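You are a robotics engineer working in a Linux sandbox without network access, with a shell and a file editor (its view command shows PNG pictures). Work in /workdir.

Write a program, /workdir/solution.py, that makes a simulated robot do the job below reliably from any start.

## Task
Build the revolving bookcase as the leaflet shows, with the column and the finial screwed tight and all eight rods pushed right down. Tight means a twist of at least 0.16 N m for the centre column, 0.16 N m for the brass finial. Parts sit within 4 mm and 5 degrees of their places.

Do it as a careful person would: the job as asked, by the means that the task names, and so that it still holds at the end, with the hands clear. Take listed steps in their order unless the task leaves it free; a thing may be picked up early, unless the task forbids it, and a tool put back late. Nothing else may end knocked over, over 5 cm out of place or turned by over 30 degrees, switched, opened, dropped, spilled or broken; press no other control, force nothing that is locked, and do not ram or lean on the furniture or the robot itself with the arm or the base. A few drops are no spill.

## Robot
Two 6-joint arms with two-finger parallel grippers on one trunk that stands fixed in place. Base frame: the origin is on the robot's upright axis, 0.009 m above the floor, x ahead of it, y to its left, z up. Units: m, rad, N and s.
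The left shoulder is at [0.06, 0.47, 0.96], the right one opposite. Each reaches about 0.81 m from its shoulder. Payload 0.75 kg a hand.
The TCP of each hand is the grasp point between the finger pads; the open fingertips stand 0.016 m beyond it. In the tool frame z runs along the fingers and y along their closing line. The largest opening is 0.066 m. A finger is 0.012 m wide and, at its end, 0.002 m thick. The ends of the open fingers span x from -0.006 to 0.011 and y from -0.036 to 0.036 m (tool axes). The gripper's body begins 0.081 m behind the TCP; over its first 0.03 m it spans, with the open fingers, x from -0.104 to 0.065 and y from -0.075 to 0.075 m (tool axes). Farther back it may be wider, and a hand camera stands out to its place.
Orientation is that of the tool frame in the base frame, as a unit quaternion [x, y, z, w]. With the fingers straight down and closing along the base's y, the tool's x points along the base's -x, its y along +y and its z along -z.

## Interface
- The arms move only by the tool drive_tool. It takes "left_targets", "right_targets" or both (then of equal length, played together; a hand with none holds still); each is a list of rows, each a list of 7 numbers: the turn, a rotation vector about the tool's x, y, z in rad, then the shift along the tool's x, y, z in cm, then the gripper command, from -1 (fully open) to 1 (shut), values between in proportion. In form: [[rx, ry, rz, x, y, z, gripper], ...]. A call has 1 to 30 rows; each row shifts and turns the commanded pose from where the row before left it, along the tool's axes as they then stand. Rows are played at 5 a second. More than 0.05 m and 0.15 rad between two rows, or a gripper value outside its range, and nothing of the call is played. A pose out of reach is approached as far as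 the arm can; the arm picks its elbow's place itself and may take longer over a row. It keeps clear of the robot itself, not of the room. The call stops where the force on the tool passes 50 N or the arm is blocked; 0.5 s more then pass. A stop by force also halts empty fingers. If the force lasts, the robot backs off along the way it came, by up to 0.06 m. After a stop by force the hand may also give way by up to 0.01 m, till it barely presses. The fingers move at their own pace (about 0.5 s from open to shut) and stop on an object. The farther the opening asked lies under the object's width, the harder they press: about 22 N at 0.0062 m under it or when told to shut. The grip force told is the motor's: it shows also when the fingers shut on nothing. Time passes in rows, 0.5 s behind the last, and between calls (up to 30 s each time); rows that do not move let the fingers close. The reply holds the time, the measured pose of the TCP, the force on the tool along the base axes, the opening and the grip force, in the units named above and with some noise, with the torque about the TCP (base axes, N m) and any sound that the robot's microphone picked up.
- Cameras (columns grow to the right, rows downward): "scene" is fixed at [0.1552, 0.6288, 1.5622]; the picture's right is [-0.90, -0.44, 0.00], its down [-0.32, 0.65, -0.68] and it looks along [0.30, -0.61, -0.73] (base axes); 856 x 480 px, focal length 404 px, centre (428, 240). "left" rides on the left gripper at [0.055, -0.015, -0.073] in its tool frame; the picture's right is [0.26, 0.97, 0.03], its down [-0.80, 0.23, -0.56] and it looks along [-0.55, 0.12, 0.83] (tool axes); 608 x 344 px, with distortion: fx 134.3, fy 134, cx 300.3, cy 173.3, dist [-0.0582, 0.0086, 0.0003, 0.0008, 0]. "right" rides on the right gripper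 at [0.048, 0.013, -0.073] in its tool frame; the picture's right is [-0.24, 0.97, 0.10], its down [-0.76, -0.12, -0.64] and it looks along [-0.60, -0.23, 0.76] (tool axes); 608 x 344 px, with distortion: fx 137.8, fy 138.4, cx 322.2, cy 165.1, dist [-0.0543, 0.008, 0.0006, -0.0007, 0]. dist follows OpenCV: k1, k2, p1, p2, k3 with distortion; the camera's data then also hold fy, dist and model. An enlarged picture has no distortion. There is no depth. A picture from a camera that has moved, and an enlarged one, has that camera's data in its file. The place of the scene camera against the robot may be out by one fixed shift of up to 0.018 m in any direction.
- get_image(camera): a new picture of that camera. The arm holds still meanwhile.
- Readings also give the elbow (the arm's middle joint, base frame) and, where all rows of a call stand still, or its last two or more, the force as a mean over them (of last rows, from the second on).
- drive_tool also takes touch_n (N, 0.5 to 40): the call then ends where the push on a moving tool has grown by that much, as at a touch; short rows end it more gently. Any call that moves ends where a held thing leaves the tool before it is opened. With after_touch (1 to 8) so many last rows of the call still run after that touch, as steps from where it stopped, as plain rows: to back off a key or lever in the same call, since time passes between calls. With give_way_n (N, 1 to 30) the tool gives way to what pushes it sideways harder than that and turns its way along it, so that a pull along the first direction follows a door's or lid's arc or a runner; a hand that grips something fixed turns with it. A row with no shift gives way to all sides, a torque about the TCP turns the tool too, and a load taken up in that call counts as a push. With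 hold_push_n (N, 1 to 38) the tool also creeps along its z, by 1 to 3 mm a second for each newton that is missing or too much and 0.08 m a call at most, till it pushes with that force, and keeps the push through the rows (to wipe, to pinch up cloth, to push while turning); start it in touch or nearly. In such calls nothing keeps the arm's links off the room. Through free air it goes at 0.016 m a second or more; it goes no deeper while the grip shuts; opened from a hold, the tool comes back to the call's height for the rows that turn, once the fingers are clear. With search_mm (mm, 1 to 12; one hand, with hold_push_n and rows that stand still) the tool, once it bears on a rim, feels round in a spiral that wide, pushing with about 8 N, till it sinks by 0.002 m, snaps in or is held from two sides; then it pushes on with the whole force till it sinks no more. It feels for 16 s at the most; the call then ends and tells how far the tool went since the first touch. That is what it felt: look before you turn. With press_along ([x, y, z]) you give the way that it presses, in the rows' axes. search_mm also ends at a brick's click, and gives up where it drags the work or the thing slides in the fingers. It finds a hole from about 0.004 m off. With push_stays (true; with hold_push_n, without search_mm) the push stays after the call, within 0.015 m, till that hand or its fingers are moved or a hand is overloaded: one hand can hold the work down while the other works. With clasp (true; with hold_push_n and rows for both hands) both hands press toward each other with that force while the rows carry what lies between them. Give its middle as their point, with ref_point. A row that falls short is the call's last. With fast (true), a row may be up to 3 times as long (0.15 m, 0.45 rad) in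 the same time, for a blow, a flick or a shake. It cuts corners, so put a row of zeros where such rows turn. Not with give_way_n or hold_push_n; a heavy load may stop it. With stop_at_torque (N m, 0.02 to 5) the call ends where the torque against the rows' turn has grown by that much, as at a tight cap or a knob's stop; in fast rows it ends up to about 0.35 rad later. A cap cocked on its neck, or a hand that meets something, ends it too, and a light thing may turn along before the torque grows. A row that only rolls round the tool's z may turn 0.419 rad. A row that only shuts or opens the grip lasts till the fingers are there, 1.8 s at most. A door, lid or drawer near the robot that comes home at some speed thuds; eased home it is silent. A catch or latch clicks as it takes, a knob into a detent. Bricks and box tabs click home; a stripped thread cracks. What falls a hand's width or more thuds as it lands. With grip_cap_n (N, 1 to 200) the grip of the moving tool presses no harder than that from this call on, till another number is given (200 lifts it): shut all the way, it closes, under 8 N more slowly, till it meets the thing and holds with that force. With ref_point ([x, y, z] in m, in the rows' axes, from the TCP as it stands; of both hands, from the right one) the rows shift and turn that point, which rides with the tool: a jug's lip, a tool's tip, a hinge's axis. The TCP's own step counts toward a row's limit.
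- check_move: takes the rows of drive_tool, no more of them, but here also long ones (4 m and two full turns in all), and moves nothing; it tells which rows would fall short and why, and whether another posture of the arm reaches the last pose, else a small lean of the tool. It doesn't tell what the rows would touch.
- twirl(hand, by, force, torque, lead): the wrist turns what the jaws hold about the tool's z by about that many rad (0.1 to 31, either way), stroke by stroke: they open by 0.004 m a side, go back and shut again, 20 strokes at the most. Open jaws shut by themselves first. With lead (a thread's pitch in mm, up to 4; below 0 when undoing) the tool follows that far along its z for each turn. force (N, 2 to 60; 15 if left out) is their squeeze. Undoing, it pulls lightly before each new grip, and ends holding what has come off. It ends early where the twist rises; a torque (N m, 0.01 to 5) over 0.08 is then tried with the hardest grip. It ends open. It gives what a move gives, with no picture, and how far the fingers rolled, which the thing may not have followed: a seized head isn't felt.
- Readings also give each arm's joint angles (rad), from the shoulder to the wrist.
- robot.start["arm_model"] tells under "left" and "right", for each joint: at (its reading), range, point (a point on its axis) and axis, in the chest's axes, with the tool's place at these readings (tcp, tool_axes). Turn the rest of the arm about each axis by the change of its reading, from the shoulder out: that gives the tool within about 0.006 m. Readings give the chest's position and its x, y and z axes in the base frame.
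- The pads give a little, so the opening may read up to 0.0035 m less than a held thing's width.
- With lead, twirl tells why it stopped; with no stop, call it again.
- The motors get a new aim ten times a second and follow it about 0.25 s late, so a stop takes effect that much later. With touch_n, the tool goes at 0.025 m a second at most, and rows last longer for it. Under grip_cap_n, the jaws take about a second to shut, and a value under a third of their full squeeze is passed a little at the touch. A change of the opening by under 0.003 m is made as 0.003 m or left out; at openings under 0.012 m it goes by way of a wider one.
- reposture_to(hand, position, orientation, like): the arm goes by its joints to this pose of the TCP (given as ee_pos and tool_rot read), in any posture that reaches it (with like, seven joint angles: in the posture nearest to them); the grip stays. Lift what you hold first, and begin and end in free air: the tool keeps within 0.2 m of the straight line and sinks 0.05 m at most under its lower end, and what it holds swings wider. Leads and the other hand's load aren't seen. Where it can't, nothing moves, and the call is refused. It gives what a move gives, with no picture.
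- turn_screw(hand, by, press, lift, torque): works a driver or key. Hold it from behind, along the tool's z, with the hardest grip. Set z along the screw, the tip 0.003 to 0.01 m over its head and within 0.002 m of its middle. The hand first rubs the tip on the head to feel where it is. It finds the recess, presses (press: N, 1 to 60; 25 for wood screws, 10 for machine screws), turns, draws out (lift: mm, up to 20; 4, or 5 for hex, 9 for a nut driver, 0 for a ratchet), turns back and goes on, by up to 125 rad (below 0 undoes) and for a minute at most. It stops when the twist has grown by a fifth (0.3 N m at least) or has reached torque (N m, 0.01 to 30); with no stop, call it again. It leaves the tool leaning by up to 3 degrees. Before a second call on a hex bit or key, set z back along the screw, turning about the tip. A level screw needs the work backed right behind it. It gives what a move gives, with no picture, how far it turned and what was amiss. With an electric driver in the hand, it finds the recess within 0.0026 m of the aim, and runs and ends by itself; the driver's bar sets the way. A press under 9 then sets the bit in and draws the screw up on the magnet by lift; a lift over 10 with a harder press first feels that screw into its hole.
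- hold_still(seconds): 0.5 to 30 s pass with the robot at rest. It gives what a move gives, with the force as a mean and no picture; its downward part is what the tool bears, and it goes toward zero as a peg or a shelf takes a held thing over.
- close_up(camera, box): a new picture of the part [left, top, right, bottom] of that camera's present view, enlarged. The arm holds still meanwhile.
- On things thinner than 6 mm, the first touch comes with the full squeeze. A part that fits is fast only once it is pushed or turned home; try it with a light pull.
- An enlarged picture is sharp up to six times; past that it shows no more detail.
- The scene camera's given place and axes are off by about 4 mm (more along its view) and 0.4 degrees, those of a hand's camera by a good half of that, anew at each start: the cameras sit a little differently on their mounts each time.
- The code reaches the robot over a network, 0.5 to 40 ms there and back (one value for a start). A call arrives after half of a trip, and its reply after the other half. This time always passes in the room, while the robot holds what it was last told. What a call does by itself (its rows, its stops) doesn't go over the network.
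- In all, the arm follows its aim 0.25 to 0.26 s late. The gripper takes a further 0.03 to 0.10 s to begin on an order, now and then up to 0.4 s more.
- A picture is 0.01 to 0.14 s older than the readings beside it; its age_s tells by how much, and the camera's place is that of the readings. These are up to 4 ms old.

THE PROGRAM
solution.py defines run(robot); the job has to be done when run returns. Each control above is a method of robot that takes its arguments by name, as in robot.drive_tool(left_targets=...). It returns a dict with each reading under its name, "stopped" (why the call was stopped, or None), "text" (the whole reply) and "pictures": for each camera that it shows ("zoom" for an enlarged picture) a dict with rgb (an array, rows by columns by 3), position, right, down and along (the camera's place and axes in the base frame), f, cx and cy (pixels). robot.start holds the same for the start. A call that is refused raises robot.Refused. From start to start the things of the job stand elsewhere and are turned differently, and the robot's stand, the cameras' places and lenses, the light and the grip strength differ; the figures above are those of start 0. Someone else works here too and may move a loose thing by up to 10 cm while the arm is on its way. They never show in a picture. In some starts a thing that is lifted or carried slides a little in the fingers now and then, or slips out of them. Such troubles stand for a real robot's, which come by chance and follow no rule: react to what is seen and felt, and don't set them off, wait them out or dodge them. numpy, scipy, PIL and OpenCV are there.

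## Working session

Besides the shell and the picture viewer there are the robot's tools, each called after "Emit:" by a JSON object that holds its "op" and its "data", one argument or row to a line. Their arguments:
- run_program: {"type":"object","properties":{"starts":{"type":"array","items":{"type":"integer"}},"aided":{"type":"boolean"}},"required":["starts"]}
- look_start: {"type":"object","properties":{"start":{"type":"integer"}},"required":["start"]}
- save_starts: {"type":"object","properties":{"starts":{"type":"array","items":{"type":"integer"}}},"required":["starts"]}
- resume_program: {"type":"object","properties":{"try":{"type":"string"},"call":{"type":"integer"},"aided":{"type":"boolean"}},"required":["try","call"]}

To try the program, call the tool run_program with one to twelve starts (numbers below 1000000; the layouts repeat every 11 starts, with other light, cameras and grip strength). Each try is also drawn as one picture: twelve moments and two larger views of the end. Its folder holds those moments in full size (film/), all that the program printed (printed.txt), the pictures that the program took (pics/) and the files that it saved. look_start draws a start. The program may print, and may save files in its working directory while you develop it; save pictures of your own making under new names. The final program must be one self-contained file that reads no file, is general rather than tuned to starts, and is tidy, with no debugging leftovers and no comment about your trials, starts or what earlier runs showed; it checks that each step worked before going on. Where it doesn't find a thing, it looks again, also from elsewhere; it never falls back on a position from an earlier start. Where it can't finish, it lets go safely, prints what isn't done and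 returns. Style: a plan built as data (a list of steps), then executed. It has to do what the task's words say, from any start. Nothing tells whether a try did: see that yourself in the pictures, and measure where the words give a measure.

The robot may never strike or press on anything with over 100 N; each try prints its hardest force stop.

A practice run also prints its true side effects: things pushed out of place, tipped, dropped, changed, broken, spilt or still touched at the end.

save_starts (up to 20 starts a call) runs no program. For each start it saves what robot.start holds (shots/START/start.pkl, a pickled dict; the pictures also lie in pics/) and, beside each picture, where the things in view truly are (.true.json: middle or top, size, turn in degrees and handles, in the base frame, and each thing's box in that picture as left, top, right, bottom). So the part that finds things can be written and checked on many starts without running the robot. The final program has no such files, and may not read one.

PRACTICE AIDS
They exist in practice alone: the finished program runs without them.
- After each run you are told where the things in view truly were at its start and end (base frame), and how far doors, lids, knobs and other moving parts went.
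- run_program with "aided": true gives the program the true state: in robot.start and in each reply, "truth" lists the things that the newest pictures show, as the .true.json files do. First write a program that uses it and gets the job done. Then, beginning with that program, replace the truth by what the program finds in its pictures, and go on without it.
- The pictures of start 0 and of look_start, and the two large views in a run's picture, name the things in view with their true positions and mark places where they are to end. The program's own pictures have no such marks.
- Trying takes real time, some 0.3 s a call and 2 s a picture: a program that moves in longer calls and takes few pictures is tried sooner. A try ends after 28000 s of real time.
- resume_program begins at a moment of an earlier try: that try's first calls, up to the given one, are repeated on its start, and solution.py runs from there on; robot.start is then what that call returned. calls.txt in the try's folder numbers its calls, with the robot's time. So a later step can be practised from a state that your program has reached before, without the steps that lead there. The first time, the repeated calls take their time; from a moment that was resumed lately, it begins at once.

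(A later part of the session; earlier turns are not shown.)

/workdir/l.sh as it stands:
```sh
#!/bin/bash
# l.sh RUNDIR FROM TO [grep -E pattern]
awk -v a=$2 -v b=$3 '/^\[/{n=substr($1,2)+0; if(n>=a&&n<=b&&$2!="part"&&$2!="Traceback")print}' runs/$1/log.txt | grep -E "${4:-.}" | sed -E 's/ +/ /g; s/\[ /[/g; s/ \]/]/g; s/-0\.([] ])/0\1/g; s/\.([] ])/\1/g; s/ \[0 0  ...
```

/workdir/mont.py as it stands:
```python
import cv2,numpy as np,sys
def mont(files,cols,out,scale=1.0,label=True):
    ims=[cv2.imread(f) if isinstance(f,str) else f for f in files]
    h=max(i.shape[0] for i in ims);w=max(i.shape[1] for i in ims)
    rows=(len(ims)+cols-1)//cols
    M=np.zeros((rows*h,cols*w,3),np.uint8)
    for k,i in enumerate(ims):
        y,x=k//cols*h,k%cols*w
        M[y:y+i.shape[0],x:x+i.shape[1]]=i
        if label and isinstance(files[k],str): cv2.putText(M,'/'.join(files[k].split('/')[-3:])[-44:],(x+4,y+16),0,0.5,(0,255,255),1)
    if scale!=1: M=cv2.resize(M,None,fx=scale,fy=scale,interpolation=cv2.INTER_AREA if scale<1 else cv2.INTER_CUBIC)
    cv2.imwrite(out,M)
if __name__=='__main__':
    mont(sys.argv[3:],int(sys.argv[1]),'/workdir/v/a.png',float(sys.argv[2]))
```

```bash
cd /workdir && for s in 11 13; do n=$(./l.sh 025_start$s 0 9999 'STEP 7' | head -1 | sed -E 's/\[([0-9]+).*/\1/'); ./l.sh 025_start$s 0 $((n+12)) 'rack|partition' | cut -c1-110; done; ./l.sh 025_start16 0 20 search;  ./l.sh 025_start6 0 24 search; ls runs/025_start16/pics | head -14 | tr '\n' ' '
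```

```text
[12] search rack ('.74', array([569.4, 256.1, 737.9]), 100, 0, .96)
[12] obs scene rack .56 (.56 n178 s.1) [.6 -.5 0]
[21] obs left rack .78 (.78 n187 s1.8) [.6 -.5 -.6] [0 0 .1]
[24] obs left rack .71 (.71 n160 s1.4) [.9 .3 -1.8] [0 0 .1]
[28] obs rack out of sight
[31] obs left rack .79 (.79 n74 s1.0) [-.1 -.3 -.4]
[35] obs left rack .70 (.70 n120 s1.0) (.75 n121 s.2) [.3 -.3 -.6]
[39] obs rack out of sight
[43] obs left rack .74 (.74 n79 s.4) (.70 n80 s.3) [0 0 .1]
[46] obs left rack .79 (.79 n67 s.2) [0 0 -.1]
[52] obs left rack .79 (.79 n14 s.2) [0 0 .1]
[98] obs scene rack .54 (.55 n214 s.5)
[99] obs scene partition .94 (.94 n208 s1.2) [.3 -.9 .4] [0 0 .1]
[100] obs scene partition .79 (.79 n242 s.7) [.1 -.6 .1] [0 0 -.1]
[101] obs scene partition .94 (.94 n225 s1.1) [.1 1 .1] [0 .1 0]
[102] obs scene partition .51 (.51 n237 s1.1)
[558] STEP 7 partition 1 in its groove t 944 cpu 27
[558] take partition [539.3 312.8 737.2] left .69 dir [-17 0 -98] [-.7 0 143.9]
[561] obs left partition .24 (.24 n112 s2.2) (.10 n101 s.6)
[562] obs scene partition .45 (.45 n143 s1.2) (.37 n141 s.8)
[562] SETBACK the partition is not where it was confirm <- seize <- take <- fetch <- fetch_for <- slot_partiti
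[566] obs left partition .10 (.10 n113 s2.2) (.08 n103 s1.3)
[567] obs right partition .86 (.86 n104 s.9) [0 -.1 -.4] [0 0 -.1]
[567] STEP 7 partition 1 in its groove t 958 cpu 27
[567] take partition [539.2 312.8 736.8] left .7 dir [-17 0 -98] [-.7 0 143.9]
[569] obs left partition .28 (.28 n113 s.5) (.07 n106 s1.6)
[570] obs scene partition .44 (.44 n144 s1.3) (.38 n141 s.8)
[570] SETBACK the partition is not where it was confirm <- seize <- take <- fetch <- fetch_for <- slot_partiti
[12] search rack ('.70', array([634.2, 172 , 738]), 96, 0, .955)
[12] obs scene rack .72 (.72 n182 s.2) [.7 -.8 .1]
[21] obs left rack .73 (.73 n218 s.9) [.3 -.1 0]
[24] obs left rack .69 (.69 n161 s.9) [.6 .8 0]
[29] obs left rack .93 (.93 n15 s2.0) [-.5 .3 1.7]
[32] obs left rack .79 (.79 n98 s1.1) [.1 0 -.7]
[35] obs left rack .71 (.71 n175 s1.1) (.75 n172 s1.2) [-.1 -.1 .3]
[40] obs rack out of sight
[44] obs left rack .64 (.64 n106 s.7) (.69 n103 s.1)
[47] obs left rack .73 (.73 n105 s1.1) (.73 n105 s.1) [0 0 .1]
[53] obs left rack 1.00 (1.00 n31 s.2)
[98] obs scene rack .72 (.72 n228 s.3)
[99] obs scene partition .78 (.78 n170 s1.0) [0 -1.1 .2] [0 .1 .1]
[100] obs scene partition .69 (.69 n242 s.9) [.1 -.7 .3]
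[101] obs scene partition .93 (.93 n213 s1.1) [.2 .8 0] [0 0 .1]
[102] obs scene partition .33 (.33 n237 s1.0)
[475] STEP 7 partition 1 in its groove t 801 cpu 24
[475] take partition [605.2 240.6 738.2] left .82 dir [-17 -9 -98] [-.7 1.1 143.1]
[479] obs left partition .03 (.03 n75 s2.3) (.42 n79 s2.9)
[480] obs scene partition .32 (.32 n143 s.8) (.19 n145 s.6)
[480] SETBACK the partition is not where it was confirm <- seize <- take <- fetch <- fetch_for <- slot_partiti
[484] obs left partition .15 (.15 n112 s2.2) (.11 n102 s1.2)
[485] obs right partition .90 (.90 n114 s1.8) [.1 -.1 -.6] [0 .2 -.1]
[485] STEP 7 partition 1 in its groove t 821 cpu 25
[485] take partition [605.3 240.5 737.7] left .87 dir [-17 -9 -98] [-.7 1.1 143.1]
[487] obs left partition .36 (.36 n112 s.3) (.46 n72 s2.2)
[10] search shelf ('.89', array([354.3, 185.3, 738]), 11, 0, .95)
[11] search top ('.95', array([379.2, -415.5, 738]), 6, 0, .957)
[12] search rack ('.76', array([582 , 108.6, 738.2]), 71, 0, .957)
[14] search stand None
[10] search shelf ('.88', array([325.2, 393.7, 738]), 1, 0, .966)
[11] search top ('.83', array([339.7, -236.5, 737.9]), 3, 0, .962)
[12] search rack ('.81', array([536.9, 339.2, 737.7]), 93, 0, .961)
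[13] search stand ('.68', array([512.5, -209.7, 737.9]), 89, 0, .962)
[14] search foot ('.76', array([505.6, 48 , 737.8]), 0, 0, .964)
[18] search column ('.69', array([276.5, 181.7, 755.5]), -180, 90, .954)
[18] search ring None
[23] search ring None
000_left.json 000_left.png 000_right.json 000_right.png 000_scene.json 000_scene.png 008_zoom.json 008_zoom.png 009_zoom.json 009_zoom.png 010_zoom.json 010_zoom.png 011_zoom.json 011_zoom.png 
```

```bash
cd /workdir && wc -l src/*.py && cat o.sh l.sh fk.sh
```

```text
   105 src/a_geom.py
   234 src/b_shapes.py
   176 src/b_tree.py
   264 src/c_vision.py
    78 src/d_kin.py
   206 src/e_arm.py
   157 src/f_scene.py
   177 src/g_plan.py
   400 src/h_hands.py
   337 src/i_job.py
  2134 total
#!/bin/bash
# o.sh RUNDIR COLS SCALE n n n...
d=runs/$1; c=$2; s=$3; shift 3; rm -f v/a.png
python3 mont.py $c $s $(for n in "$@"; do printf "$d/o%04d.jpg " $n; done)
#!/bin/bash
# l.sh RUNDIR FROM TO [grep -E pattern]
awk -v a=$2 -v b=$3 '/^\[/{n=substr($1,2)+0; if(n>=a&&n<=b&&$2!="part"&&$2!="Traceback")print}' runs/$1/log.txt | grep -E "${4:-.}" | sed -E 's/ +/ /g; s/\[ /[/g; s/ \]/]/g; s/-0\.([] ])/0\1/g; s/\.([] ])/\1/g; s/ \[0 0 0\]//g; s/([^0-9])0\.([0-9])/\1.\2/g' | sed -E 's/([0-9])\.\./\1./g' | cut -c1-170
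#!/bin/bash
cd /workdir; (timeout 550 python3 fake.py ck/s{0,1,2,3,4}/ck0000.pkl & timeout 550 python3 fake.py ck/s{5,7,8,9,10}/ck0000.pkl; wait)
```

```bash
cd /workdir && cat src/a_geom.py src/b_shapes.py src/b_tree.py
```

```text
"""Builds the revolving bookcase with two soft arms, guided by fitting part models to pictures."""
import contextlib
import copy
import itertools
from collections import namedtuple

import cv2
import numpy as np
from scipy.spatial import ConvexHull
from scipy.spatial.transform import Rotation

MM = 0.001
DEG = np.pi / 180
EX, EY, EZ = np.eye(3)


# ---------------------------------------------------------------- geometry

def norm(v):
    return float(np.linalg.norm(v))


def unit(v):
    v = np.asarray(v, float)
    return v / np.maximum(np.linalg.norm(v, axis=-1, keepdims=True), 1e-12)


def turn(vector):
    return cv2.Rodrigues(np.asarray(vector, float))[0]


def turn_of(matrix):
    return Rotation.from_matrix(matrix).as_rotvec()


def pose(place=(0, 0, 0), axes=np.eye(3)):
    out = np.zeros(np.broadcast_shapes(np.shape(place)[:-1], np.shape(axes)[:-2]) + (4, 4))
    out[..., :3, :3], out[..., :3, 3], out[..., 3, 3] = axes, place, 1
    return out


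def upright(place, yaw=0.0):
    return pose(place, turn(EZ * yaw))


def inverse(frame):
    return pose(-frame[:3, :3].T @ frame[:3, 3], frame[:3, :3].T)


def apply(frame, points):
    return np.asarray(points, float) @ frame[:3, :3].T + frame[:3, 3]


def shifted(frame, shift):
    return pose(frame[..., :3, 3] + shift, frame[..., :3, :3])


def nudged(frame, step):
    """The frame shifted by step[:3] and turned about its own origin by step[3:], in world axes."""
    return pose(frame[:3, 3] + step[:3], turn(step[3:]) @ frame[:3, :3])


def gap(goal, frame):
    """The step that nudges the frame onto the goal."""
    return np.r_[goal[:3, 3] - frame[:3, 3], turn_of(goal[:3, :3] @ frame[:3, :3].T)]


def bearing(v):
    return float(np.arctan2(v[1], v[0]))


def heading(angle):
    return np.array([np.cos(angle), np.sin(angle), 0.0])


def wrap(angle, period=2 * np.pi):
    return (angle + period / 2) % period - period / 2


def level(v):
    return np.array([v[0], v[1], 0.0])


def away(points, place):
    return np.linalg.norm((points - place)[..., :2], axis=-1)


def tilt(frame):
    return float(np.arccos(np.clip(frame[2, 2], -1, 1)))


def swing(a, b):
    """The smallest rotation that takes the direction a to b."""
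    axis = np.cross(a, b)
    return turn(unit(axis) * np.arctan2(norm(axis), np.dot(a, b)))


def twist_of(matrix):
    """The part of a rotation that turns about the vertical."""
    return float(np.arctan2(matrix[1, 0] - matrix[0, 1], matrix[0, 0] + matrix[1, 1]))


def squared_up(columns):
    u, _, v = np.linalg.svd(np.array(columns, float).T)
    return u @ v


# ---------------------------------------------------------------- shapes (in mm, at nominal size)

RED, OAK, BRASS, IRON, STEEL, PINE, HOLLOW, HAND = range(8)
OUTLINE, CREASE, RIM = range(3)


def edge_rows(points, tangents, outward, kind, material):
    """Edge samples as rows: point, tangent, outward direction, kind of edge, material."""
    rows = np.empty((len(points), 11))
    rows[:, :3], rows[:, 3:6], rows[:, 6:9], rows[:, 9], rows[:, 10] = points, tangents, outward, kind, material
    return rows


def line_rows(a, b, outward, kind, material, spacing):
    count = int(np.clip(round(norm(b - a) / spacing), 0, 160))
    share = (np.arange(count) + 0.5) / max(count, 1)
    return edge_rows(a + share[:, None] * (b - a), unit(b - a), outward, kind, material)


def outside(excess):
    """Signed distance from a box, given by how much a point exceeds it along each axis."""
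    return np.linalg.norm(np.maximum(excess, 0), axis=-1) + np.minimum(excess.max(-1), 0)


class Block:
    """A box with bevelled edges."""

    def __init__(self, low, high, material, bevel=1.0):
        self.low, self.high = np.array(low, float), np.array(high, float)
        self.material, self.bevel = material, bevel

    def corners(self):
        return np.array([np.where([i & 1, i & 2, i & 4], self.high, self.low) for i in range(8)])

    def skin(self):
        ticks = [np.linspace(a, b, 2 + int((b - a) / 24)) for a, b in zip(self.low, self.high)]
        return np.stack(np.meshgrid(*ticks), -1).reshape(-1, 3)

    def distance(self, points):
        return outside(np.maximum(self.low - points, points - self.high))

    def edges(self, eye, spacing):
        middle, half = (self.low + self.high) / 2, (self.high - self.low) / 2 - self.bevel
        rows = []
        for k in range(3):
            along, first, second = np.roll(np.eye(3), -k, axis=0)
            for a, b in ((first, second), (first, -second), (-first, second), (-first, -second)):
                core = middle + (a + b) * half
                faces = int((eye - core) @ a > self.bevel) + int((eye - core) @ b > self.bevel)
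                if faces:
                    outward = unit(np.cross(along, eye - core))
                    outward *= np.sign(outward @ (a + b)) or 1
                    centre = core + self.bevel * (outward if faces == 1 else unit(a + b))
                    rows.append(line_rows(centre - along * half, centre + along * half, outward,
                                          OUTLINE if faces == 1 else CREASE, self.material, spacing))
        return rows

    def hit(self, eye, rays):
        rays = np.where(np.abs(rays) < 1e-12, 1e-12, rays)
        a, b = (self.low - eye) / rays, (self.high - eye) / rays
        near, far = np.minimum(a, b).max(1), np.maximum(a, b).min(1)
        return np.where((near < far) & (near > 0), near, np.inf), np.full(len(rays), self.material)


class Turned:
    """A solid of revolution about z; the profile lists radius, height and the material from there on."""

    def __init__(self, *profile):
        self.r, self.z, self.material = np.array(profile, float).T
        self.normal = unit(np.c_[np.diff(self.z), -np.diff(self.r)])

    def corners(self):
        ring = np.array([heading(a) for a in np.arange(8) * np.pi / 4])
        return np.concatenate([r * ring + z * EZ for r, z in zip(self.r, self.z)])

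    def skin(self):
        heights = np.linspace(self.z.min(), self.z.max(), 2 + int(np.ptp(self.z) / 15))[1:-1]
        return np.concatenate([self.corners(), heights[:, None] * EZ])

    def distance(self, points):
        flat = np.c_[np.hypot(points[:, 0], points[:, 1]), points[:, 2]][:, None]
        start, run = np.c_[self.r, self.z][:-1], np.c_[np.diff(self.r), np.diff(self.z)]
        share = np.clip(((flat - start) * run).sum(-1) / (run * run).sum(-1), 0, 1)
        nearest = np.linalg.norm(flat - start - share[..., None] * run, axis=-1).min(1)
        solid = self.material != HOLLOW
        return np.where(flat[:, 0, 0] < np.interp(points[:, 2], self.z[solid], self.r[solid], 0, 0), -nearest, nearest)

    def edges(self, eye, spacing):
        away, facing = max(norm(eye[:2]), 1e-6), bearing(eye)
        rows = []
        for i, (out, up) in enumerate(self.normal):
            if out > 0.05 and self.material[i] != HOLLOW:
                limit = (self.r[i] - up / out * (eye[2] - self.z[i])) / away
                for side in (1, -1) if abs(limit) < 1 else ():
                    radial = heading(facing + side * np.arccos(limit))
                    a, b = (self.r[j] * radial + self.z[j] * EZ for j in (i, i + 1))
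                    rows.append(line_rows(a, b, out * radial + up * EZ, OUTLINE, self.material[i], spacing))
            if i and self.r[i] > 0 and self.normal[i - 1, 0] * up - self.normal[i - 1, 1] * out > 0:
                rows.append(self.ridge(i, eye, spacing))
        return rows

    def ridge(self, i, eye, spacing):
        count = int(np.clip(2 * np.pi * self.r[i] / spacing, 8, 240))
        angle = np.arange(count) * 2 * np.pi / count
        radial = np.c_[np.cos(angle), np.sin(angle), np.zeros(count)]
        points = self.r[i] * radial + self.z[i] * EZ
        before, after = (out * radial + up * EZ for out, up in self.normal[i - 1:i + 1])
        first, second = (((eye - points) * n).sum(1) > 0 for n in (before, after))
        tangents = np.cross(EZ, radial)
        if self.material[i] == HOLLOW:
            return edge_rows(points, tangents, -radial, RIM, self.material[i - 1])[first]
        if self.material[i - 1] == HOLLOW:
            return edge_rows(points, tangents, -radial, RIM, self.material[i])[second]
        rows = edge_rows(points, tangents, before + after, np.where(first & second, CREASE, OUTLINE),
                         np.where(first, self.material[i - 1], self.material[i]))
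        return rows[first | second if self.normal[i - 1] @ self.normal[i] < 0.5 else first ^ second]

    def hit(self, eye, rays):
        out, up = self.normal.T
        r0, r1, z0, z1 = self.r[:-1], self.r[1:], self.z[:-1], self.z[1:]
        rise = np.where(np.abs(rays[:, 2:]) < 1e-12, 1e-12, rays[:, 2:])
        aa, ab, bb = (rays[:, :2] ** 2).sum(1)[:, None], (rays[:, :2] @ eye[:2])[:, None], eye[:2] @ eye[:2]
        flat = np.abs(out) < 0.02
        slope = -up / np.where(flat, 1, out)
        base = r0 + slope * (eye[2] - z0)
        a, b, c = aa - (slope * rise) ** 2, ab - base * slope * rise, bb - base ** 2
        with np.errstate(invalid="ignore", divide="ignore"):
            reach = np.where(flat, (z0 - eye[2]) / rise, (-b - np.sign(out) * np.sqrt(b * b - a * c)) / a)
            height, radius = eye[2] + reach * rise, np.sqrt(aa * reach ** 2 + 2 * ab * reach + bb)
            inside = np.where(flat, (radius - r0) * (radius - r1), (height - z0) * (height - z1)) <= 0
            reach = np.where(inside & (reach > 0), reach, np.inf)
        return reach.min(1), self.material[reach.argmin(1)]


class Recesses:
    """The dark mouths of a board's rod holes and grooves, repeated at each quarter turn."""

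    def __init__(self, hole_height, hole_radius, groove_height=None):
        self.hole_height, self.hole_radius, self.groove_height = hole_height, hole_radius, groove_height

    def edges(self, eye, spacing):
        if eye[2] < self.hole_height + 0.3 * norm(eye[:2]):
            return []
        count = int(np.clip(12 * self.hole_radius / spacing, 6, 20))
        radial = np.array([heading(a) for a in np.arange(count) * 2 * np.pi / count])
        mouth = self.hole_height * EZ + self.hole_radius * radial
        rows = [edge_rows(hole + mouth, np.cross(EZ, radial), -radial, RIM, RED) for hole in ROD_HOLES]
        for groove in GROOVES if self.groove_height else ():
            for side in (1, -1):
                for a, b, inward in (([-59, 4.4, 0], [59, 4.4, 0], -EY), ([60.5, -3, 0], [60.5, 3, 0], -EX)):
                    a, b = apply(groove, side * np.array([a, b])) + self.groove_height * EZ
                    rows.append(line_rows(a, b, groove[:3, :3] @ inward * side, RIM, RED, 1.5 * spacing))
        return rows


class Moved:
    """A shape away from the origin."""

    def __init__(self, shape, place):
        self.shape, self.place = shape, place

    def corners(self):
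        return self.shape.corners() + self.place

    def distance(self, points):
        return self.shape.distance(points - self.place)

    def edges(self, eye, spacing):
        return [rows + np.r_[self.place, np.zeros(8)] for rows in self.shape.edges(eye - self.place, spacing)]

    def hit(self, eye, rays):
        return self.shape.hit(eye - self.place, rays)


class Hull:
    """A convex piece of the robot, which only hides things."""

    def __init__(self, points):
        self.points, self.planes = np.array(points, float), ConvexHull(points).equations

    def corners(self):
        return self.points

    def hit(self, eye, rays):
        slope = rays @ self.planes[:, :3].T
        reach = -(self.planes @ np.r_[eye, 1]) / np.where(np.abs(slope) < 1e-12, 1e-12, slope)
        near, far = np.where(slope < 0, reach, 0).max(1), np.where(slope < 0, np.inf, reach).min(1)
        return np.where(near < far, near, np.inf), np.full(len(rays), HAND)


def finger(*sections):
    """A stretch of a finger from cross-sections: z, least x, greatest x, inner y, outer y."""
    return Hull([(x, y, z) for z, *span in sections for x in span[:2] for y in span[2:]])


QUARTERS = np.array([upright((0, 0, 0), k * np.pi / 2) for k in range(4)])
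ROD_HOLES = np.array([apply(quarter, hole) for quarter in QUARTERS for hole in ([98.3, 57.1, 0], [98.3, 98.3, 0])])
GROOVES = QUARTERS @ pose([44.6, 25.7, 0])
RACK_SLOTS = [pose([x, y, 6]) for x in (-69.6, 69.6) for y in (-24.2, 24.2)]
STAND_HOLES = [pose([x, y, 6]) for x in (-75, -25, 25, 75) for y in (-23, 23)]

SHAPES = {
    "foot": [Turned((0, 0, IRON), (80.5, 0, IRON), (80.5, 9.1, IRON), (54.7, 14.3, IRON), (22, 19, IRON), (22, 24, IRON),
                    (6, 24, STEEL), (6, 74, STEEL), (3.8, 75.5, STEEL), (3.8, 86, STEEL), (2.8, 87, STEEL), (0, 87, STEEL))],
    "ring": [Turned((6.4, 0, BRASS), (20, 0, BRASS), (21, 1, BRASS), (21, 9, BRASS), (20, 10, BRASS),
                    (6.4, 10, HOLLOW), (6.4, 0, HOLLOW))],
    "shelf": [Block([-110, -110, 0], [110, 110, 16.5], RED, 0.6),
              Turned((19, 16.5, RED), (19, 38.7, RED), (18, 39.7, RED), (6.3, 39.7, HOLLOW), (6.3, 16.5, HOLLOW))],
    "column": [Turned((3.9, 12, HOLLOW), (3.9, 0, RED), (17.8, 0, RED), (17.8, 15.1, RED), (13.7, 21.5, RED),
                      (15.6, 59.3, RED), (13.6, 98.3, RED), (17.7, 104.6, RED), (17.7, 129.3, RED), (5.8, 129.3, STEEL),
                      (5.8, 155, STEEL), (3.6, 156.5, STEEL), (3.6, 167, STEEL), (2.6, 168, STEEL), (0, 168, STEEL))],
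    "partition": [Block([-60.5, -4, 0], [60.5, 4, 160.5], OAK)],
    "top": [Block([-110, -110, 0], [110, 110, 10], RED, 0.6),
            Turned((18.7, 10, RED), (18.7, 26.3, RED), (17.7, 27.3, RED), (6.2, 27.3, HOLLOW), (6.2, 10, HOLLOW))],
    "rod": [Turned((0, 0, BRASS), (2.9, 0, BRASS), (2.9, 172, BRASS), (6.9, 172, BRASS), (6.9, 183, BRASS),
                   (5.5, 186, BRASS), (0, 188.2, BRASS))],
    "finial": [Turned((0, 0, BRASS), (14.8, 0, BRASS), (14.8, 11.4, BRASS), (11, 11.6, BRASS), (6, 15.9, BRASS),
                      (8.4, 22.4, BRASS), (1.5, 33, BRASS), (0, 33, BRASS))],
    "rack": [Block([-140.2, -41.8, 0], [140.2, 41.8, 30.6], PINE)],
    "stand": [Block([-100.5, -42.7, 0], [100.5, 42.7, 37.7], PINE)],
    "plinth": [Block([-400, -600, 785], [175, 600, 835], HAND)],
    "link": [Block([-36, -36, -30], [36, 36, 335], HAND)],
    "palm": [Block([-22, -76, -104], [22, 76, -71], HAND), Block([-116, -25, -140], [-30, 25, -95], HAND),
             Block([-36, -36, -200], [36, 36, -100], HAND)],
}
for side, name in ((1, "finger"), (-1, "thumb")):
    sections = np.array([(17, -3.5, 9.5, -0.7, 2), (-30, -20.5, 19.5, 4, 23), (-42, -25, 28, 5, 26),
                         (-56, -28, 29, 6.5, 26), (-75, -20, 20, 6.5, 26)]) * [1, 1, 1, side, side]
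    SHAPES[name] = [finger(*sections[:2]), finger(*sections[1:])]
HOLDERS = {"rack": ("partition", RACK_SLOTS), "stand": ("rod", STAND_HOLES)}
MARKS = {"shelf": [Recesses(16.5, 4.4, 16.3)], "top": [Recesses(9.5, 3.3)]}
CORNERS = {kind: np.concatenate([shape.corners() for shape in shapes]) for kind, shapes in SHAPES.items()}


# ---------------------------------------------------------------- poses and the doubt about them

def twists(frame, point):
    """How a point shifts and turns, in world axes, per shift and turn of the frame along its own axes."""
    axes = frame[:3, :3]
    return np.block([[axes, np.cross(axes.T, point - frame[:3, 3]).T], [np.zeros((3, 3)), axes]])


def spread(shift, angle):
    """Standard deviations of a pose, from mm and degrees."""
    return np.r_[np.broadcast_to(shift, 3) * MM, np.broadcast_to(angle, 3) * DEG]


class Node:
    """A frame that rides on a parent."""

    def __init__(self, offset, parent=None):
        self.offset, self.parent, self.slot = offset, parent, None

    @property
    def frame(self):
        return self.offset if self.parent is None else self.parent.frame @ self.offset

    @property
    def place(self):
        return self.frame[:3, 3].copy()

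    @property
    def axis(self):
        return self.frame[:3, 2].copy()

    @property
    def yaw(self):
        return bearing(self.frame[:3, 0])

    def motions(self, point):
        return twists(self.frame, point)

    def correct(self, step):
        self.offset = self.offset @ pose(step[:3], turn(step[3:]))


class Body(Node):
    """A shape at a pose."""

    def __init__(self, kind, frame=np.eye(4), size=1.0):
        super().__init__(frame)
        self.kind, self.size, self.shapes, self.outline = kind, size, SHAPES[kind], CORNERS[kind]

    def twin(self, frame, growth=0.0):
        other = copy.copy(self)
        other.offset, other.parent, other.slot, other.size = frame, None, None, self.size * (1 + growth)
        return other

    def filled(self, places):
        """A twin of a holder, in one piece with the parts that stand at the given places in it."""
        other = self.twin(self.frame)
        other.shapes = self.shapes + [Moved(SHAPES[HOLDERS[self.kind][0]][0], place) for place in places]
        other.outline = np.concatenate([shape.corners() for shape in other.shapes])
        return other

    def at(self, points):
        return apply(self.frame, np.asarray(points, float) * self.size * MM)

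    def local(self, points):
        return apply(inverse(self.frame), points) / (self.size * MM)

    def corners(self):
        return self.at(self.outline)

    def ball(self):
        """Middle and radius of a sphere around the body."""
        low, high = self.outline.min(0), self.outline.max(0)
        return self.at((low + high) / 2), norm(high - low) / 2 * self.size * MM

    def distance(self, points):
        local = self.local(points)
        return np.min([shape.distance(local) for shape in self.shapes], axis=0) * self.size * MM

    def seat(self, frame):
        """The world pose of a frame that is given in the body's own mm."""
        return self.frame @ pose(frame[..., :3, 3] * self.size * MM, frame[..., :3, :3])


class Belief:
    """One Kalman filter over the kit's size, the arms' and cameras' calibration and the poses of all parts."""

    def __init__(self):
        self.size, self.nodes = 1.0, []
        self.covariance = np.array([[0.04 ** 2]])

    def add(self, node, deviations):
        count = len(self.covariance)
        node.slot = slice(count, count + len(deviations))
        self.covariance = np.pad(self.covariance, (0, len(deviations)))
        self.nodes.append(node)
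        self.reset(node, deviations)
        return node

    def reset(self, node, deviations):
        self.covariance[node.slot, :] = self.covariance[:, node.slot] = 0
        self.covariance[node.slot, node.slot] = np.diag(np.square(deviations))

    def jacobian(self, node, point):
        out = np.zeros((6, len(self.covariance)))
        while node is not None:
            if node.slot is not None:
                out[:, node.slot] = node.motions(point)
            node = node.parent
        return out

    def loosen(self, node, deviations, about=None):
        """Adds doubt along and about the axes of the given frame."""
        about = node.frame if about is None else about
        root = np.linalg.solve(node.motions(node.place), twists(about, node.place)) * deviations
        self.covariance[node.slot, node.slot] += root @ root.T

    def put(self, node, parent, frame, deviations, about=None):
        """Starts afresh on a node's pose."""
        node.parent, node.offset = parent, inverse(parent.frame) @ frame
        if node.slot is None:
            self.add(node, np.zeros(6))
        self.reset(node, np.zeros(6))
        self.loosen(node, deviations, about)

    def attach(self, node, parent):
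        """Lets a node ride on another parent, keeping all that is known of its pose."""
        frame, point = node.frame, node.place
        change = np.eye(len(self.covariance))
        change[node.slot] = np.linalg.solve(node.motions(point), self.jacobian(node, point) - self.jacobian(parent, point))
        self.covariance = change @ self.covariance @ change.T
        node.parent, node.offset = parent, inverse(parent.frame) @ frame

    def relation(self, node, other, point):
        """Jacobian and covariance of a node's shift at a point, its turn and its growth, against another node."""
        rows = np.vstack([self.jacobian(node, point) - self.jacobian(other, point), np.eye(1, len(self.covariance))])
        return rows, rows @ self.covariance @ rows.T

    def doubt(self, node, other, point):
        return np.sqrt(np.abs(np.diag(self.relation(node, other, point)[1])[:6]))

    def sighting(self, body, camera):
        """As relation, with the error that any one picture of the body has."""
        rows, covariance = self.relation(body, camera, body.place)
        corners = body.corners()
        middle, length = corners.mean(0), np.ptp(corners, axis=0).max()
        error = 0.15 * MM + 0.2 * MM * norm(middle - camera.place)
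        root = np.eye(7)
        root[:6, :6] = twists(pose(middle), body.place)
        root[:3, 6] = body.place - middle
        root = root * np.r_[[error] * 3, [2 * error / length] * 3, 2.5 * error / length]
        return rows, covariance + root @ root.T

    def absorb(self, fit):
        """Takes a fit into account."""
        body, camera = fit.body, fit.view.camera
        seen, done = inverse(fit.view.frame) @ fit.found.frame, 0
        for _ in range(3):
            rows, covariance = self.sighting(body, camera)
            error = np.r_[gap(camera.frame @ seen, body.frame), fit.found.size / body.size - 1]
            gain = self.covariance @ rows.T @ np.linalg.inv(np.eye(7) + fit.information @ covariance)
            step = gain @ (fit.gradient + fit.information @ (error + (rows * done).sum(1)))
            self.correct(step - done)
            done = step
        self.covariance -= gain @ fit.information @ rows @ self.covariance
        self.covariance = (self.covariance + self.covariance.T) / 2
        fit.view.frame = camera.frame

    def correct(self, step):
        self.size *= 1 + step[0]
        for node in self.nodes:
            node.correct(step[node.slot])
            if isinstance(node, Body):
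                node.size = self.size
```

```bash
cd /workdir && cat src/c_vision.py
```

```text
# ---------------------------------------------------------------- pictures and edges

def ramp(value, zero, one):
    return np.clip((value - zero) / (one - zero), 0, 1)


def tones(rgb):
    """Log brightness, redness (red over green) and yellowness (green over blue)."""
    logs = np.log(rgb + np.float32(8))
    return np.log(rgb.mean(-1) + np.float32(8)), logs[..., 0] - logs[..., 1], logs[..., 1] - logs[..., 2]


def likeness(material, bright, red, yellow):
    """How well tones suit a material, from 0 to 1."""
    if material == RED:
        return ramp(red, 0.1, 0.24) * ramp(red - 0.8 * yellow, -0.06, 0.08)
    if material == OAK:
        return ramp(red + yellow, 0.25, 0.5) * ramp(red - yellow, 0.2, 0.04)
    if material == BRASS:
        return ramp(yellow, 0.22, 0.5) * ramp(yellow - red, 0.08, 0.3)
    if material == PINE:
        return ramp(red + yellow, 0.15, 0.32) * ramp(red - yellow, 0.12, 0.0)
    if material == IRON:
        return ramp(red, 0.12, 0.04) * ramp(yellow, 0.35, 0.2)
    return ramp(np.abs(red) + np.abs(yellow), 0.6, 0.3)


def colour_cast(rgb):
    """The gains that make the picture's greyish parts grey."""
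    pixels = cv2.resize(rgb, None, fx=0.25, fy=0.25, interpolation=cv2.INTER_AREA).reshape(-1, 3).astype(np.float32)
    bright, red, yellow = tones(pixels)
    usable = (bright > np.log(40)) & (bright < np.log(190))
    centre = np.zeros(2)
    for width in (0.25, 0.15, 0.1, 0.07):
        near = usable & (np.hypot(red - centre[0], yellow - centre[1]) < width)
        if near.sum() > 50:
            centre = np.array([np.median(red[near]), np.median(yellow[near])])
    return np.exp([-centre[0], 0, centre[1]]).astype(np.float32)


class View:
    """An undistorted picture and the estimated pose of its camera."""

    def __init__(self, picture, camera):
        self.rgb = cv2.GaussianBlur(picture["rgb"].astype(np.float32), (0, 0), 0.7) * camera.gains
        self.f, self.centre = float(picture["f"]), np.array([picture["cx"], picture["cy"]], float) - 0.5
        self.size = np.array(self.rgb.shape[1::-1])
        self.frame, self.camera = camera.frame, camera
        self.blurred = {1: self.rgb}

    def project(self, points):
        local = apply(inverse(self.frame), points)
        return self.f * local[..., :2] / np.maximum(local[..., 2:], 1e-3) + self.centre

    def rays(self, pixels):
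        flat = (np.asarray(pixels, float) - self.centre) / self.f
        return unit(np.concatenate([flat, np.ones_like(flat[..., :1])], -1) @ self.frame[:3, :3].T)

    def on_level(self, pixels, height):
        rays = self.rays(pixels)
        return self.frame[:3, 3] + rays * (height - self.frame[2, 3]) / np.minimum(rays[..., 2:], -1e-3)

    def shows(self, pixels, margin=2):
        return ((pixels > margin) & (pixels < self.size - 1 - margin)).all(-1)

    def sample(self, pixels, coarse=1):
        if coarse not in self.blurred:
            self.blurred[coarse] = cv2.GaussianBlur(self.rgb, (0, 0), 0.55 * coarse)
        grid = pixels.reshape(len(pixels), -1, 2).astype(np.float32)
        out = cv2.remap(self.blurred[coarse], grid, None, cv2.INTER_LINEAR, borderMode=cv2.BORDER_REPLICATE)
        return out.reshape(*pixels.shape[:-1], 3)


def cast_rays(eye, rays, bodies):
    """The distance and the material at which each ray first meets one of the bodies."""
    reach, material = np.full(len(rays), np.inf), np.full(len(rays), -1)
    for body in bodies:
        middle, radius = body.ball()
        if not (np.linalg.norm(np.cross(rays, middle - eye), axis=1) < radius).any():
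            continue
        local_eye, local_rays = body.local(eye), rays @ body.frame[:3, :3] / (body.size * MM)
        for shape in body.shapes:
            distance, found = shape.hit(local_eye, local_rays)
            material = np.where(distance < reach, found, material)
            reach = np.minimum(reach, distance)
    return reach, material


class Edges:
    """The edges of a body that a view should show, and how well the picture bears them out nearby."""

    def __init__(self, view, body, others, spacing=6.0):
        eye = view.frame[:3, 3]
        corners = body.corners()
        distance = max(norm(corners.mean(0) - eye), 0.05)
        step = min(spacing * distance / view.f, np.ptp(corners, axis=0).max() / 12) / MM
        shapes = body.shapes + MARKS.get(body.kind, [])
        rows = np.concatenate([np.zeros((0, 11))] + [row for shape in shapes for row in shape.edges(body.local(eye), step)])
        rows = rows[view.shows(view.project(body.at(rows[:, :3])), 4)]
        points = body.at(rows[:, :3])
        pixels = view.project(points)
        along = unit(view.project(body.at(rows[:, :3] + 0.1 * rows[:, 3:6])) - pixels)
        across = along[:, ::-1] * [1, -1]
        outward = view.project(body.at(rows[:, :3] + 0.1 * rows[:, 6:9])) - pixels
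        across *= np.where((across * outward).sum(1) < 0, -1, 1)[:, None]
        depth = np.linalg.norm(points - eye, axis=1)
        beside = view.rays(pixels + 2 * across)
        own, behind = cast_rays(eye, beside, [body])
        foreign, backdrop = cast_rays(eye, beside, others)
        front = np.minimum(cast_rays(eye, unit(points - eye), [body])[0] + 4 * MM,
                           cast_rays(eye, view.rays(pixels - 2 * across), others)[0])
        backdrop = np.where(own < foreign, behind, backdrop)
        kind = np.where((rows[:, 9] == OUTLINE) & (backdrop == rows[:, 10]), CREASE, rows[:, 9])
        seen = (front > depth - 2 * MM) & (foreign > depth - 3 * MM - 6 * depth / view.f)
        self.view = view
        self.points, self.pixels, self.across = points[seen], pixels[seen], across[seen]
        self.kind, self.material = kind[seen], rows[seen, 10]

    def __len__(self):
        return len(self.points)

    def thinned(self, count):
        """A few of the edge samples, spread over the outline."""
        rows = np.flatnonzero(self.kind == self.kind.min())
        rows = rows[np.linspace(0, len(rows) - 1, count).astype(int)]
        few = copy.copy(self)
        few.points, few.across, few.kind, few.material = self.points[rows], self.across[rows], self.kind[rows], self.material[rows]
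        return few

    def jacobian(self, origin):
        """Pixels that each edge moves outward per shift, turn about the origin and growth of the body."""
        local = apply(inverse(self.view.frame), self.points)
        slope = np.c_[self.across, -(self.across * local[:, :2]).sum(1) / local[:, 2]] * self.view.f / local[:, 2:]
        slope, lever = slope @ self.view.frame[:3, :3].T, self.points - origin
        return np.c_[slope, np.cross(lever, slope), (lever * slope).sum(1)]

    def contrast(self, inner, outer):
        """Scores from 0 to 1 how well pairs of tones, in one row for each edge sample, suit the two sides of its edge."""
        score = np.zeros(inner.shape[1:], np.float32)
        for material in np.unique(self.material):
            rows = self.material == material
            within, beyond, kind = inner[:, rows], outer[:, rows], self.kind[rows, None]
            shade, redder, yellower = within - beyond
            tint = np.hypot(redder, 0.7 * yellower)
            if material == IRON:
                outline = 0.6 * np.maximum(-shade, 0.4 * shade) + 1.5 * tint
            elif material == STEEL:
                outline = np.hypot(0.5 * shade, tint)
            else:
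                outline = np.hypot(0.2 * shade, tint) * (1 - 0.7 * likeness(material, *beyond))
            strength = np.where(kind == OUTLINE, outline, 0.4 * np.where(kind == RIM, np.maximum(shade, 0), np.abs(shade)))
            score[rows] = likeness(material, *within) * strength ** 2 / (strength ** 2 + 0.13 ** 2)
        return score

    def scan(self, reach):
        """Scores every offset, up to reach pixels across each edge, as the edge's true place."""
        coarse = int(np.clip(np.ceil(reach / 28), 1, 6))
        half = int(np.ceil(reach / coarse))
        offsets = np.arange(-half - 3, half + 4) * coarse
        along = self.across[:, ::-1] * [1, -1]
        line = self.pixels[:, None] + offsets[:, None] * self.across[:, None]
        strips = self.view.sample(line[:, None] + (np.array([-1.5, 0, 1.5]) * coarse)[:, None, None] * along[:, None, None], coarse)
        rgb = strips.mean(1)
        tone, middle = np.array(tones(rgb)), np.s_[:, 3:-3]
        score = self.contrast(tone[..., 1:-5], tone[..., 5:-1])
        slope = np.linalg.norm(rgb[:, 2:] - rgb[:, :-2], axis=-1)
        sideways = np.linalg.norm(strips[:, 2] - strips[:, 0], axis=-1)[middle] / 1.5
        score *= ramp(sideways / (slope[:, 2:-2] + 3), 1.0, 0.5) * self.view.shows(line[middle])
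        self.offsets, self.score, self.slope, self.coarse = offsets[3:-3], score, slope[:, 1:-1], coarse

    def match(self, width):
        """The best offset within about width pixels for each edge sample, and its score."""
        before, here, after = self.slope[:, :-2], self.slope[:, 1:-1], self.slope[:, 2:]
        score = self.score * ((here >= before) & (here >= after))
        best = (score * np.exp(-0.5 * (self.offsets / width) ** 2)).argmax(1)
        pick = np.arange(len(best)), best
        bend = np.minimum(before[pick] + after[pick] - 2 * here[pick], -1e-6)
        return self.offsets[best] + self.coarse * np.clip(0.5 * (before[pick] - after[pick]) / bend, -0.5, 0.5), score[pick]


class Fit:
    """Fits a body to a view, within the given covariance of its shift, turn and growth against the camera."""

    def __init__(self, view, body, others, covariance):
        self.view, self.body, self.others = view, body, others
        values, vectors = np.linalg.eigh(covariance)
        self.root = vectors * np.sqrt(np.maximum(values, 1e-14))
        self.guess = np.zeros(7)
        self.information, self.gradient = np.zeros((7, 7)), np.zeros(7)
        self.support, self.count = 0.0, 0
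        spread = self.search()
        if spread:
            for width in np.geomspace(max(spread, 2.5), 1.5, 4):
                self.refine(width)
        self.found = self.placed()
        self.surprise = norm(self.guess)

    def placed(self):
        step = self.root @ self.guess
        return self.body.twin(nudged(self.body.frame, step[:6]), step[6])

    def search(self):
        """Narrows down the pose by sampling; returns the pixels of doubt that are left, or 0 if nothing shows."""
        edges = Edges(self.view, self.body, self.others, 9.0)
        if len(edges) < 6:
            return 0
        moves = edges.jacobian(self.body.place) @ self.root
        doubt = np.percentile(np.linalg.norm(moves, axis=1), 90)
        edges.scan(np.clip(3.5 * doubt, 6, 160))
        random = np.random.default_rng(0)
        mean, root = np.zeros(7), 1.3 * np.eye(7)
        for blur in np.geomspace(max(0.5 * doubt, 1.5), max(0.06 * doubt, 1.2), 6) / edges.coarse:
            score = cv2.GaussianBlur(cv2.dilate(edges.score, np.ones((1, int(blur) * 2 + 1))), (int(blur) * 4 + 3, 1), 0.7 * blur)
            trials = mean + random.standard_normal((500, 7)) @ root.T
            index = np.rint((moves @ trials.T - edges.offsets[0]) / edges.coarse).astype(int)
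            total = np.take_along_axis(score, index.clip(0, score.shape[1] - 1), 1).mean(0) - 0.004 * (trials ** 2).sum(1)
            best = trials[np.argsort(-total)[:40]]
            mean, root = best[:20].mean(0), np.linalg.cholesky(1.3 * np.cov(best.T) + 1e-6 * np.eye(7))
        self.guess = best[0]
        return max(0.12 * doubt, 2.0)

    def refine(self, width):
        body = self.placed()
        edges = Edges(self.view, body, self.others)
        self.count = len(edges)
        if not self.count:
            self.support = 0.0
            return
        edges.scan(2.5 * width)
        offsets, score = edges.match(width)
        jacobian = edges.jacobian(body.place)
        moves, step = jacobian @ self.root, np.zeros(7)
        trust = np.where((edges.kind == CREASE) | (edges.material == STEEL), 0.3, 1.0)
        for _ in range(4):
            weight = trust * score / (1 + ((offsets - moves @ step) / (0.6 * width)) ** 2) ** 2
            step = np.linalg.solve(moves.T @ (moves * weight[:, None]) + np.eye(7), moves.T @ (weight * offsets) - self.guess)
        self.guess = self.guess + step
        rest = offsets - moves @ step
        self.information, self.gradient = jacobian.T @ (jacobian * weight[:, None]), jacobian.T @ (weight * rest)
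        slack = 1.0 + 0.25 * MM * self.view.f / norm(edges.points.mean(0) - self.view.frame[:3, 3])
        self.support = np.average((np.abs(rest) < slack) * ramp(score, 0.1, 0.35), weights=trust)


def sweep(view, body, others, reach, step):
    """Slides a body level, up to reach each way, and returns the best score and the pose that gets it."""
    middle, radius = body.ball()
    zoom = view.f / norm(middle - view.frame[:3, 3])
    edges = Edges(view, body, [], 0.5 * radius * zoom)
    if len(edges) < 10:
        return 0.0, body.frame
    ticks = np.arange(-reach, reach, step)
    shifts = np.stack(np.meshgrid(ticks, ticks, [0]), -1).reshape(-1, 3)
    for some, keep in ((edges.thinned(16), 60), (edges, 12)):
        pixels = view.project(some.points[:, None] + shifts)
        across = max(0.7 * step * zoom, 1.5) * some.across[:, None]
        inner, outer = (np.array(tones(view.sample(pixels + side * across))) for side in (-1, 1))
        score = np.average(some.contrast(inner, outer) * view.shows(pixels), 0, np.where(some.kind == OUTLINE, 1, 0.1))
        best = np.argsort(-score)[:keep]
        shifts, score = shifts[best], score[best]
    for other in others:
        score *= other.distance(middle + shifts) > 3 * MM
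    return score.max(), shifted(body.frame, shifts[score.argmax()])
```

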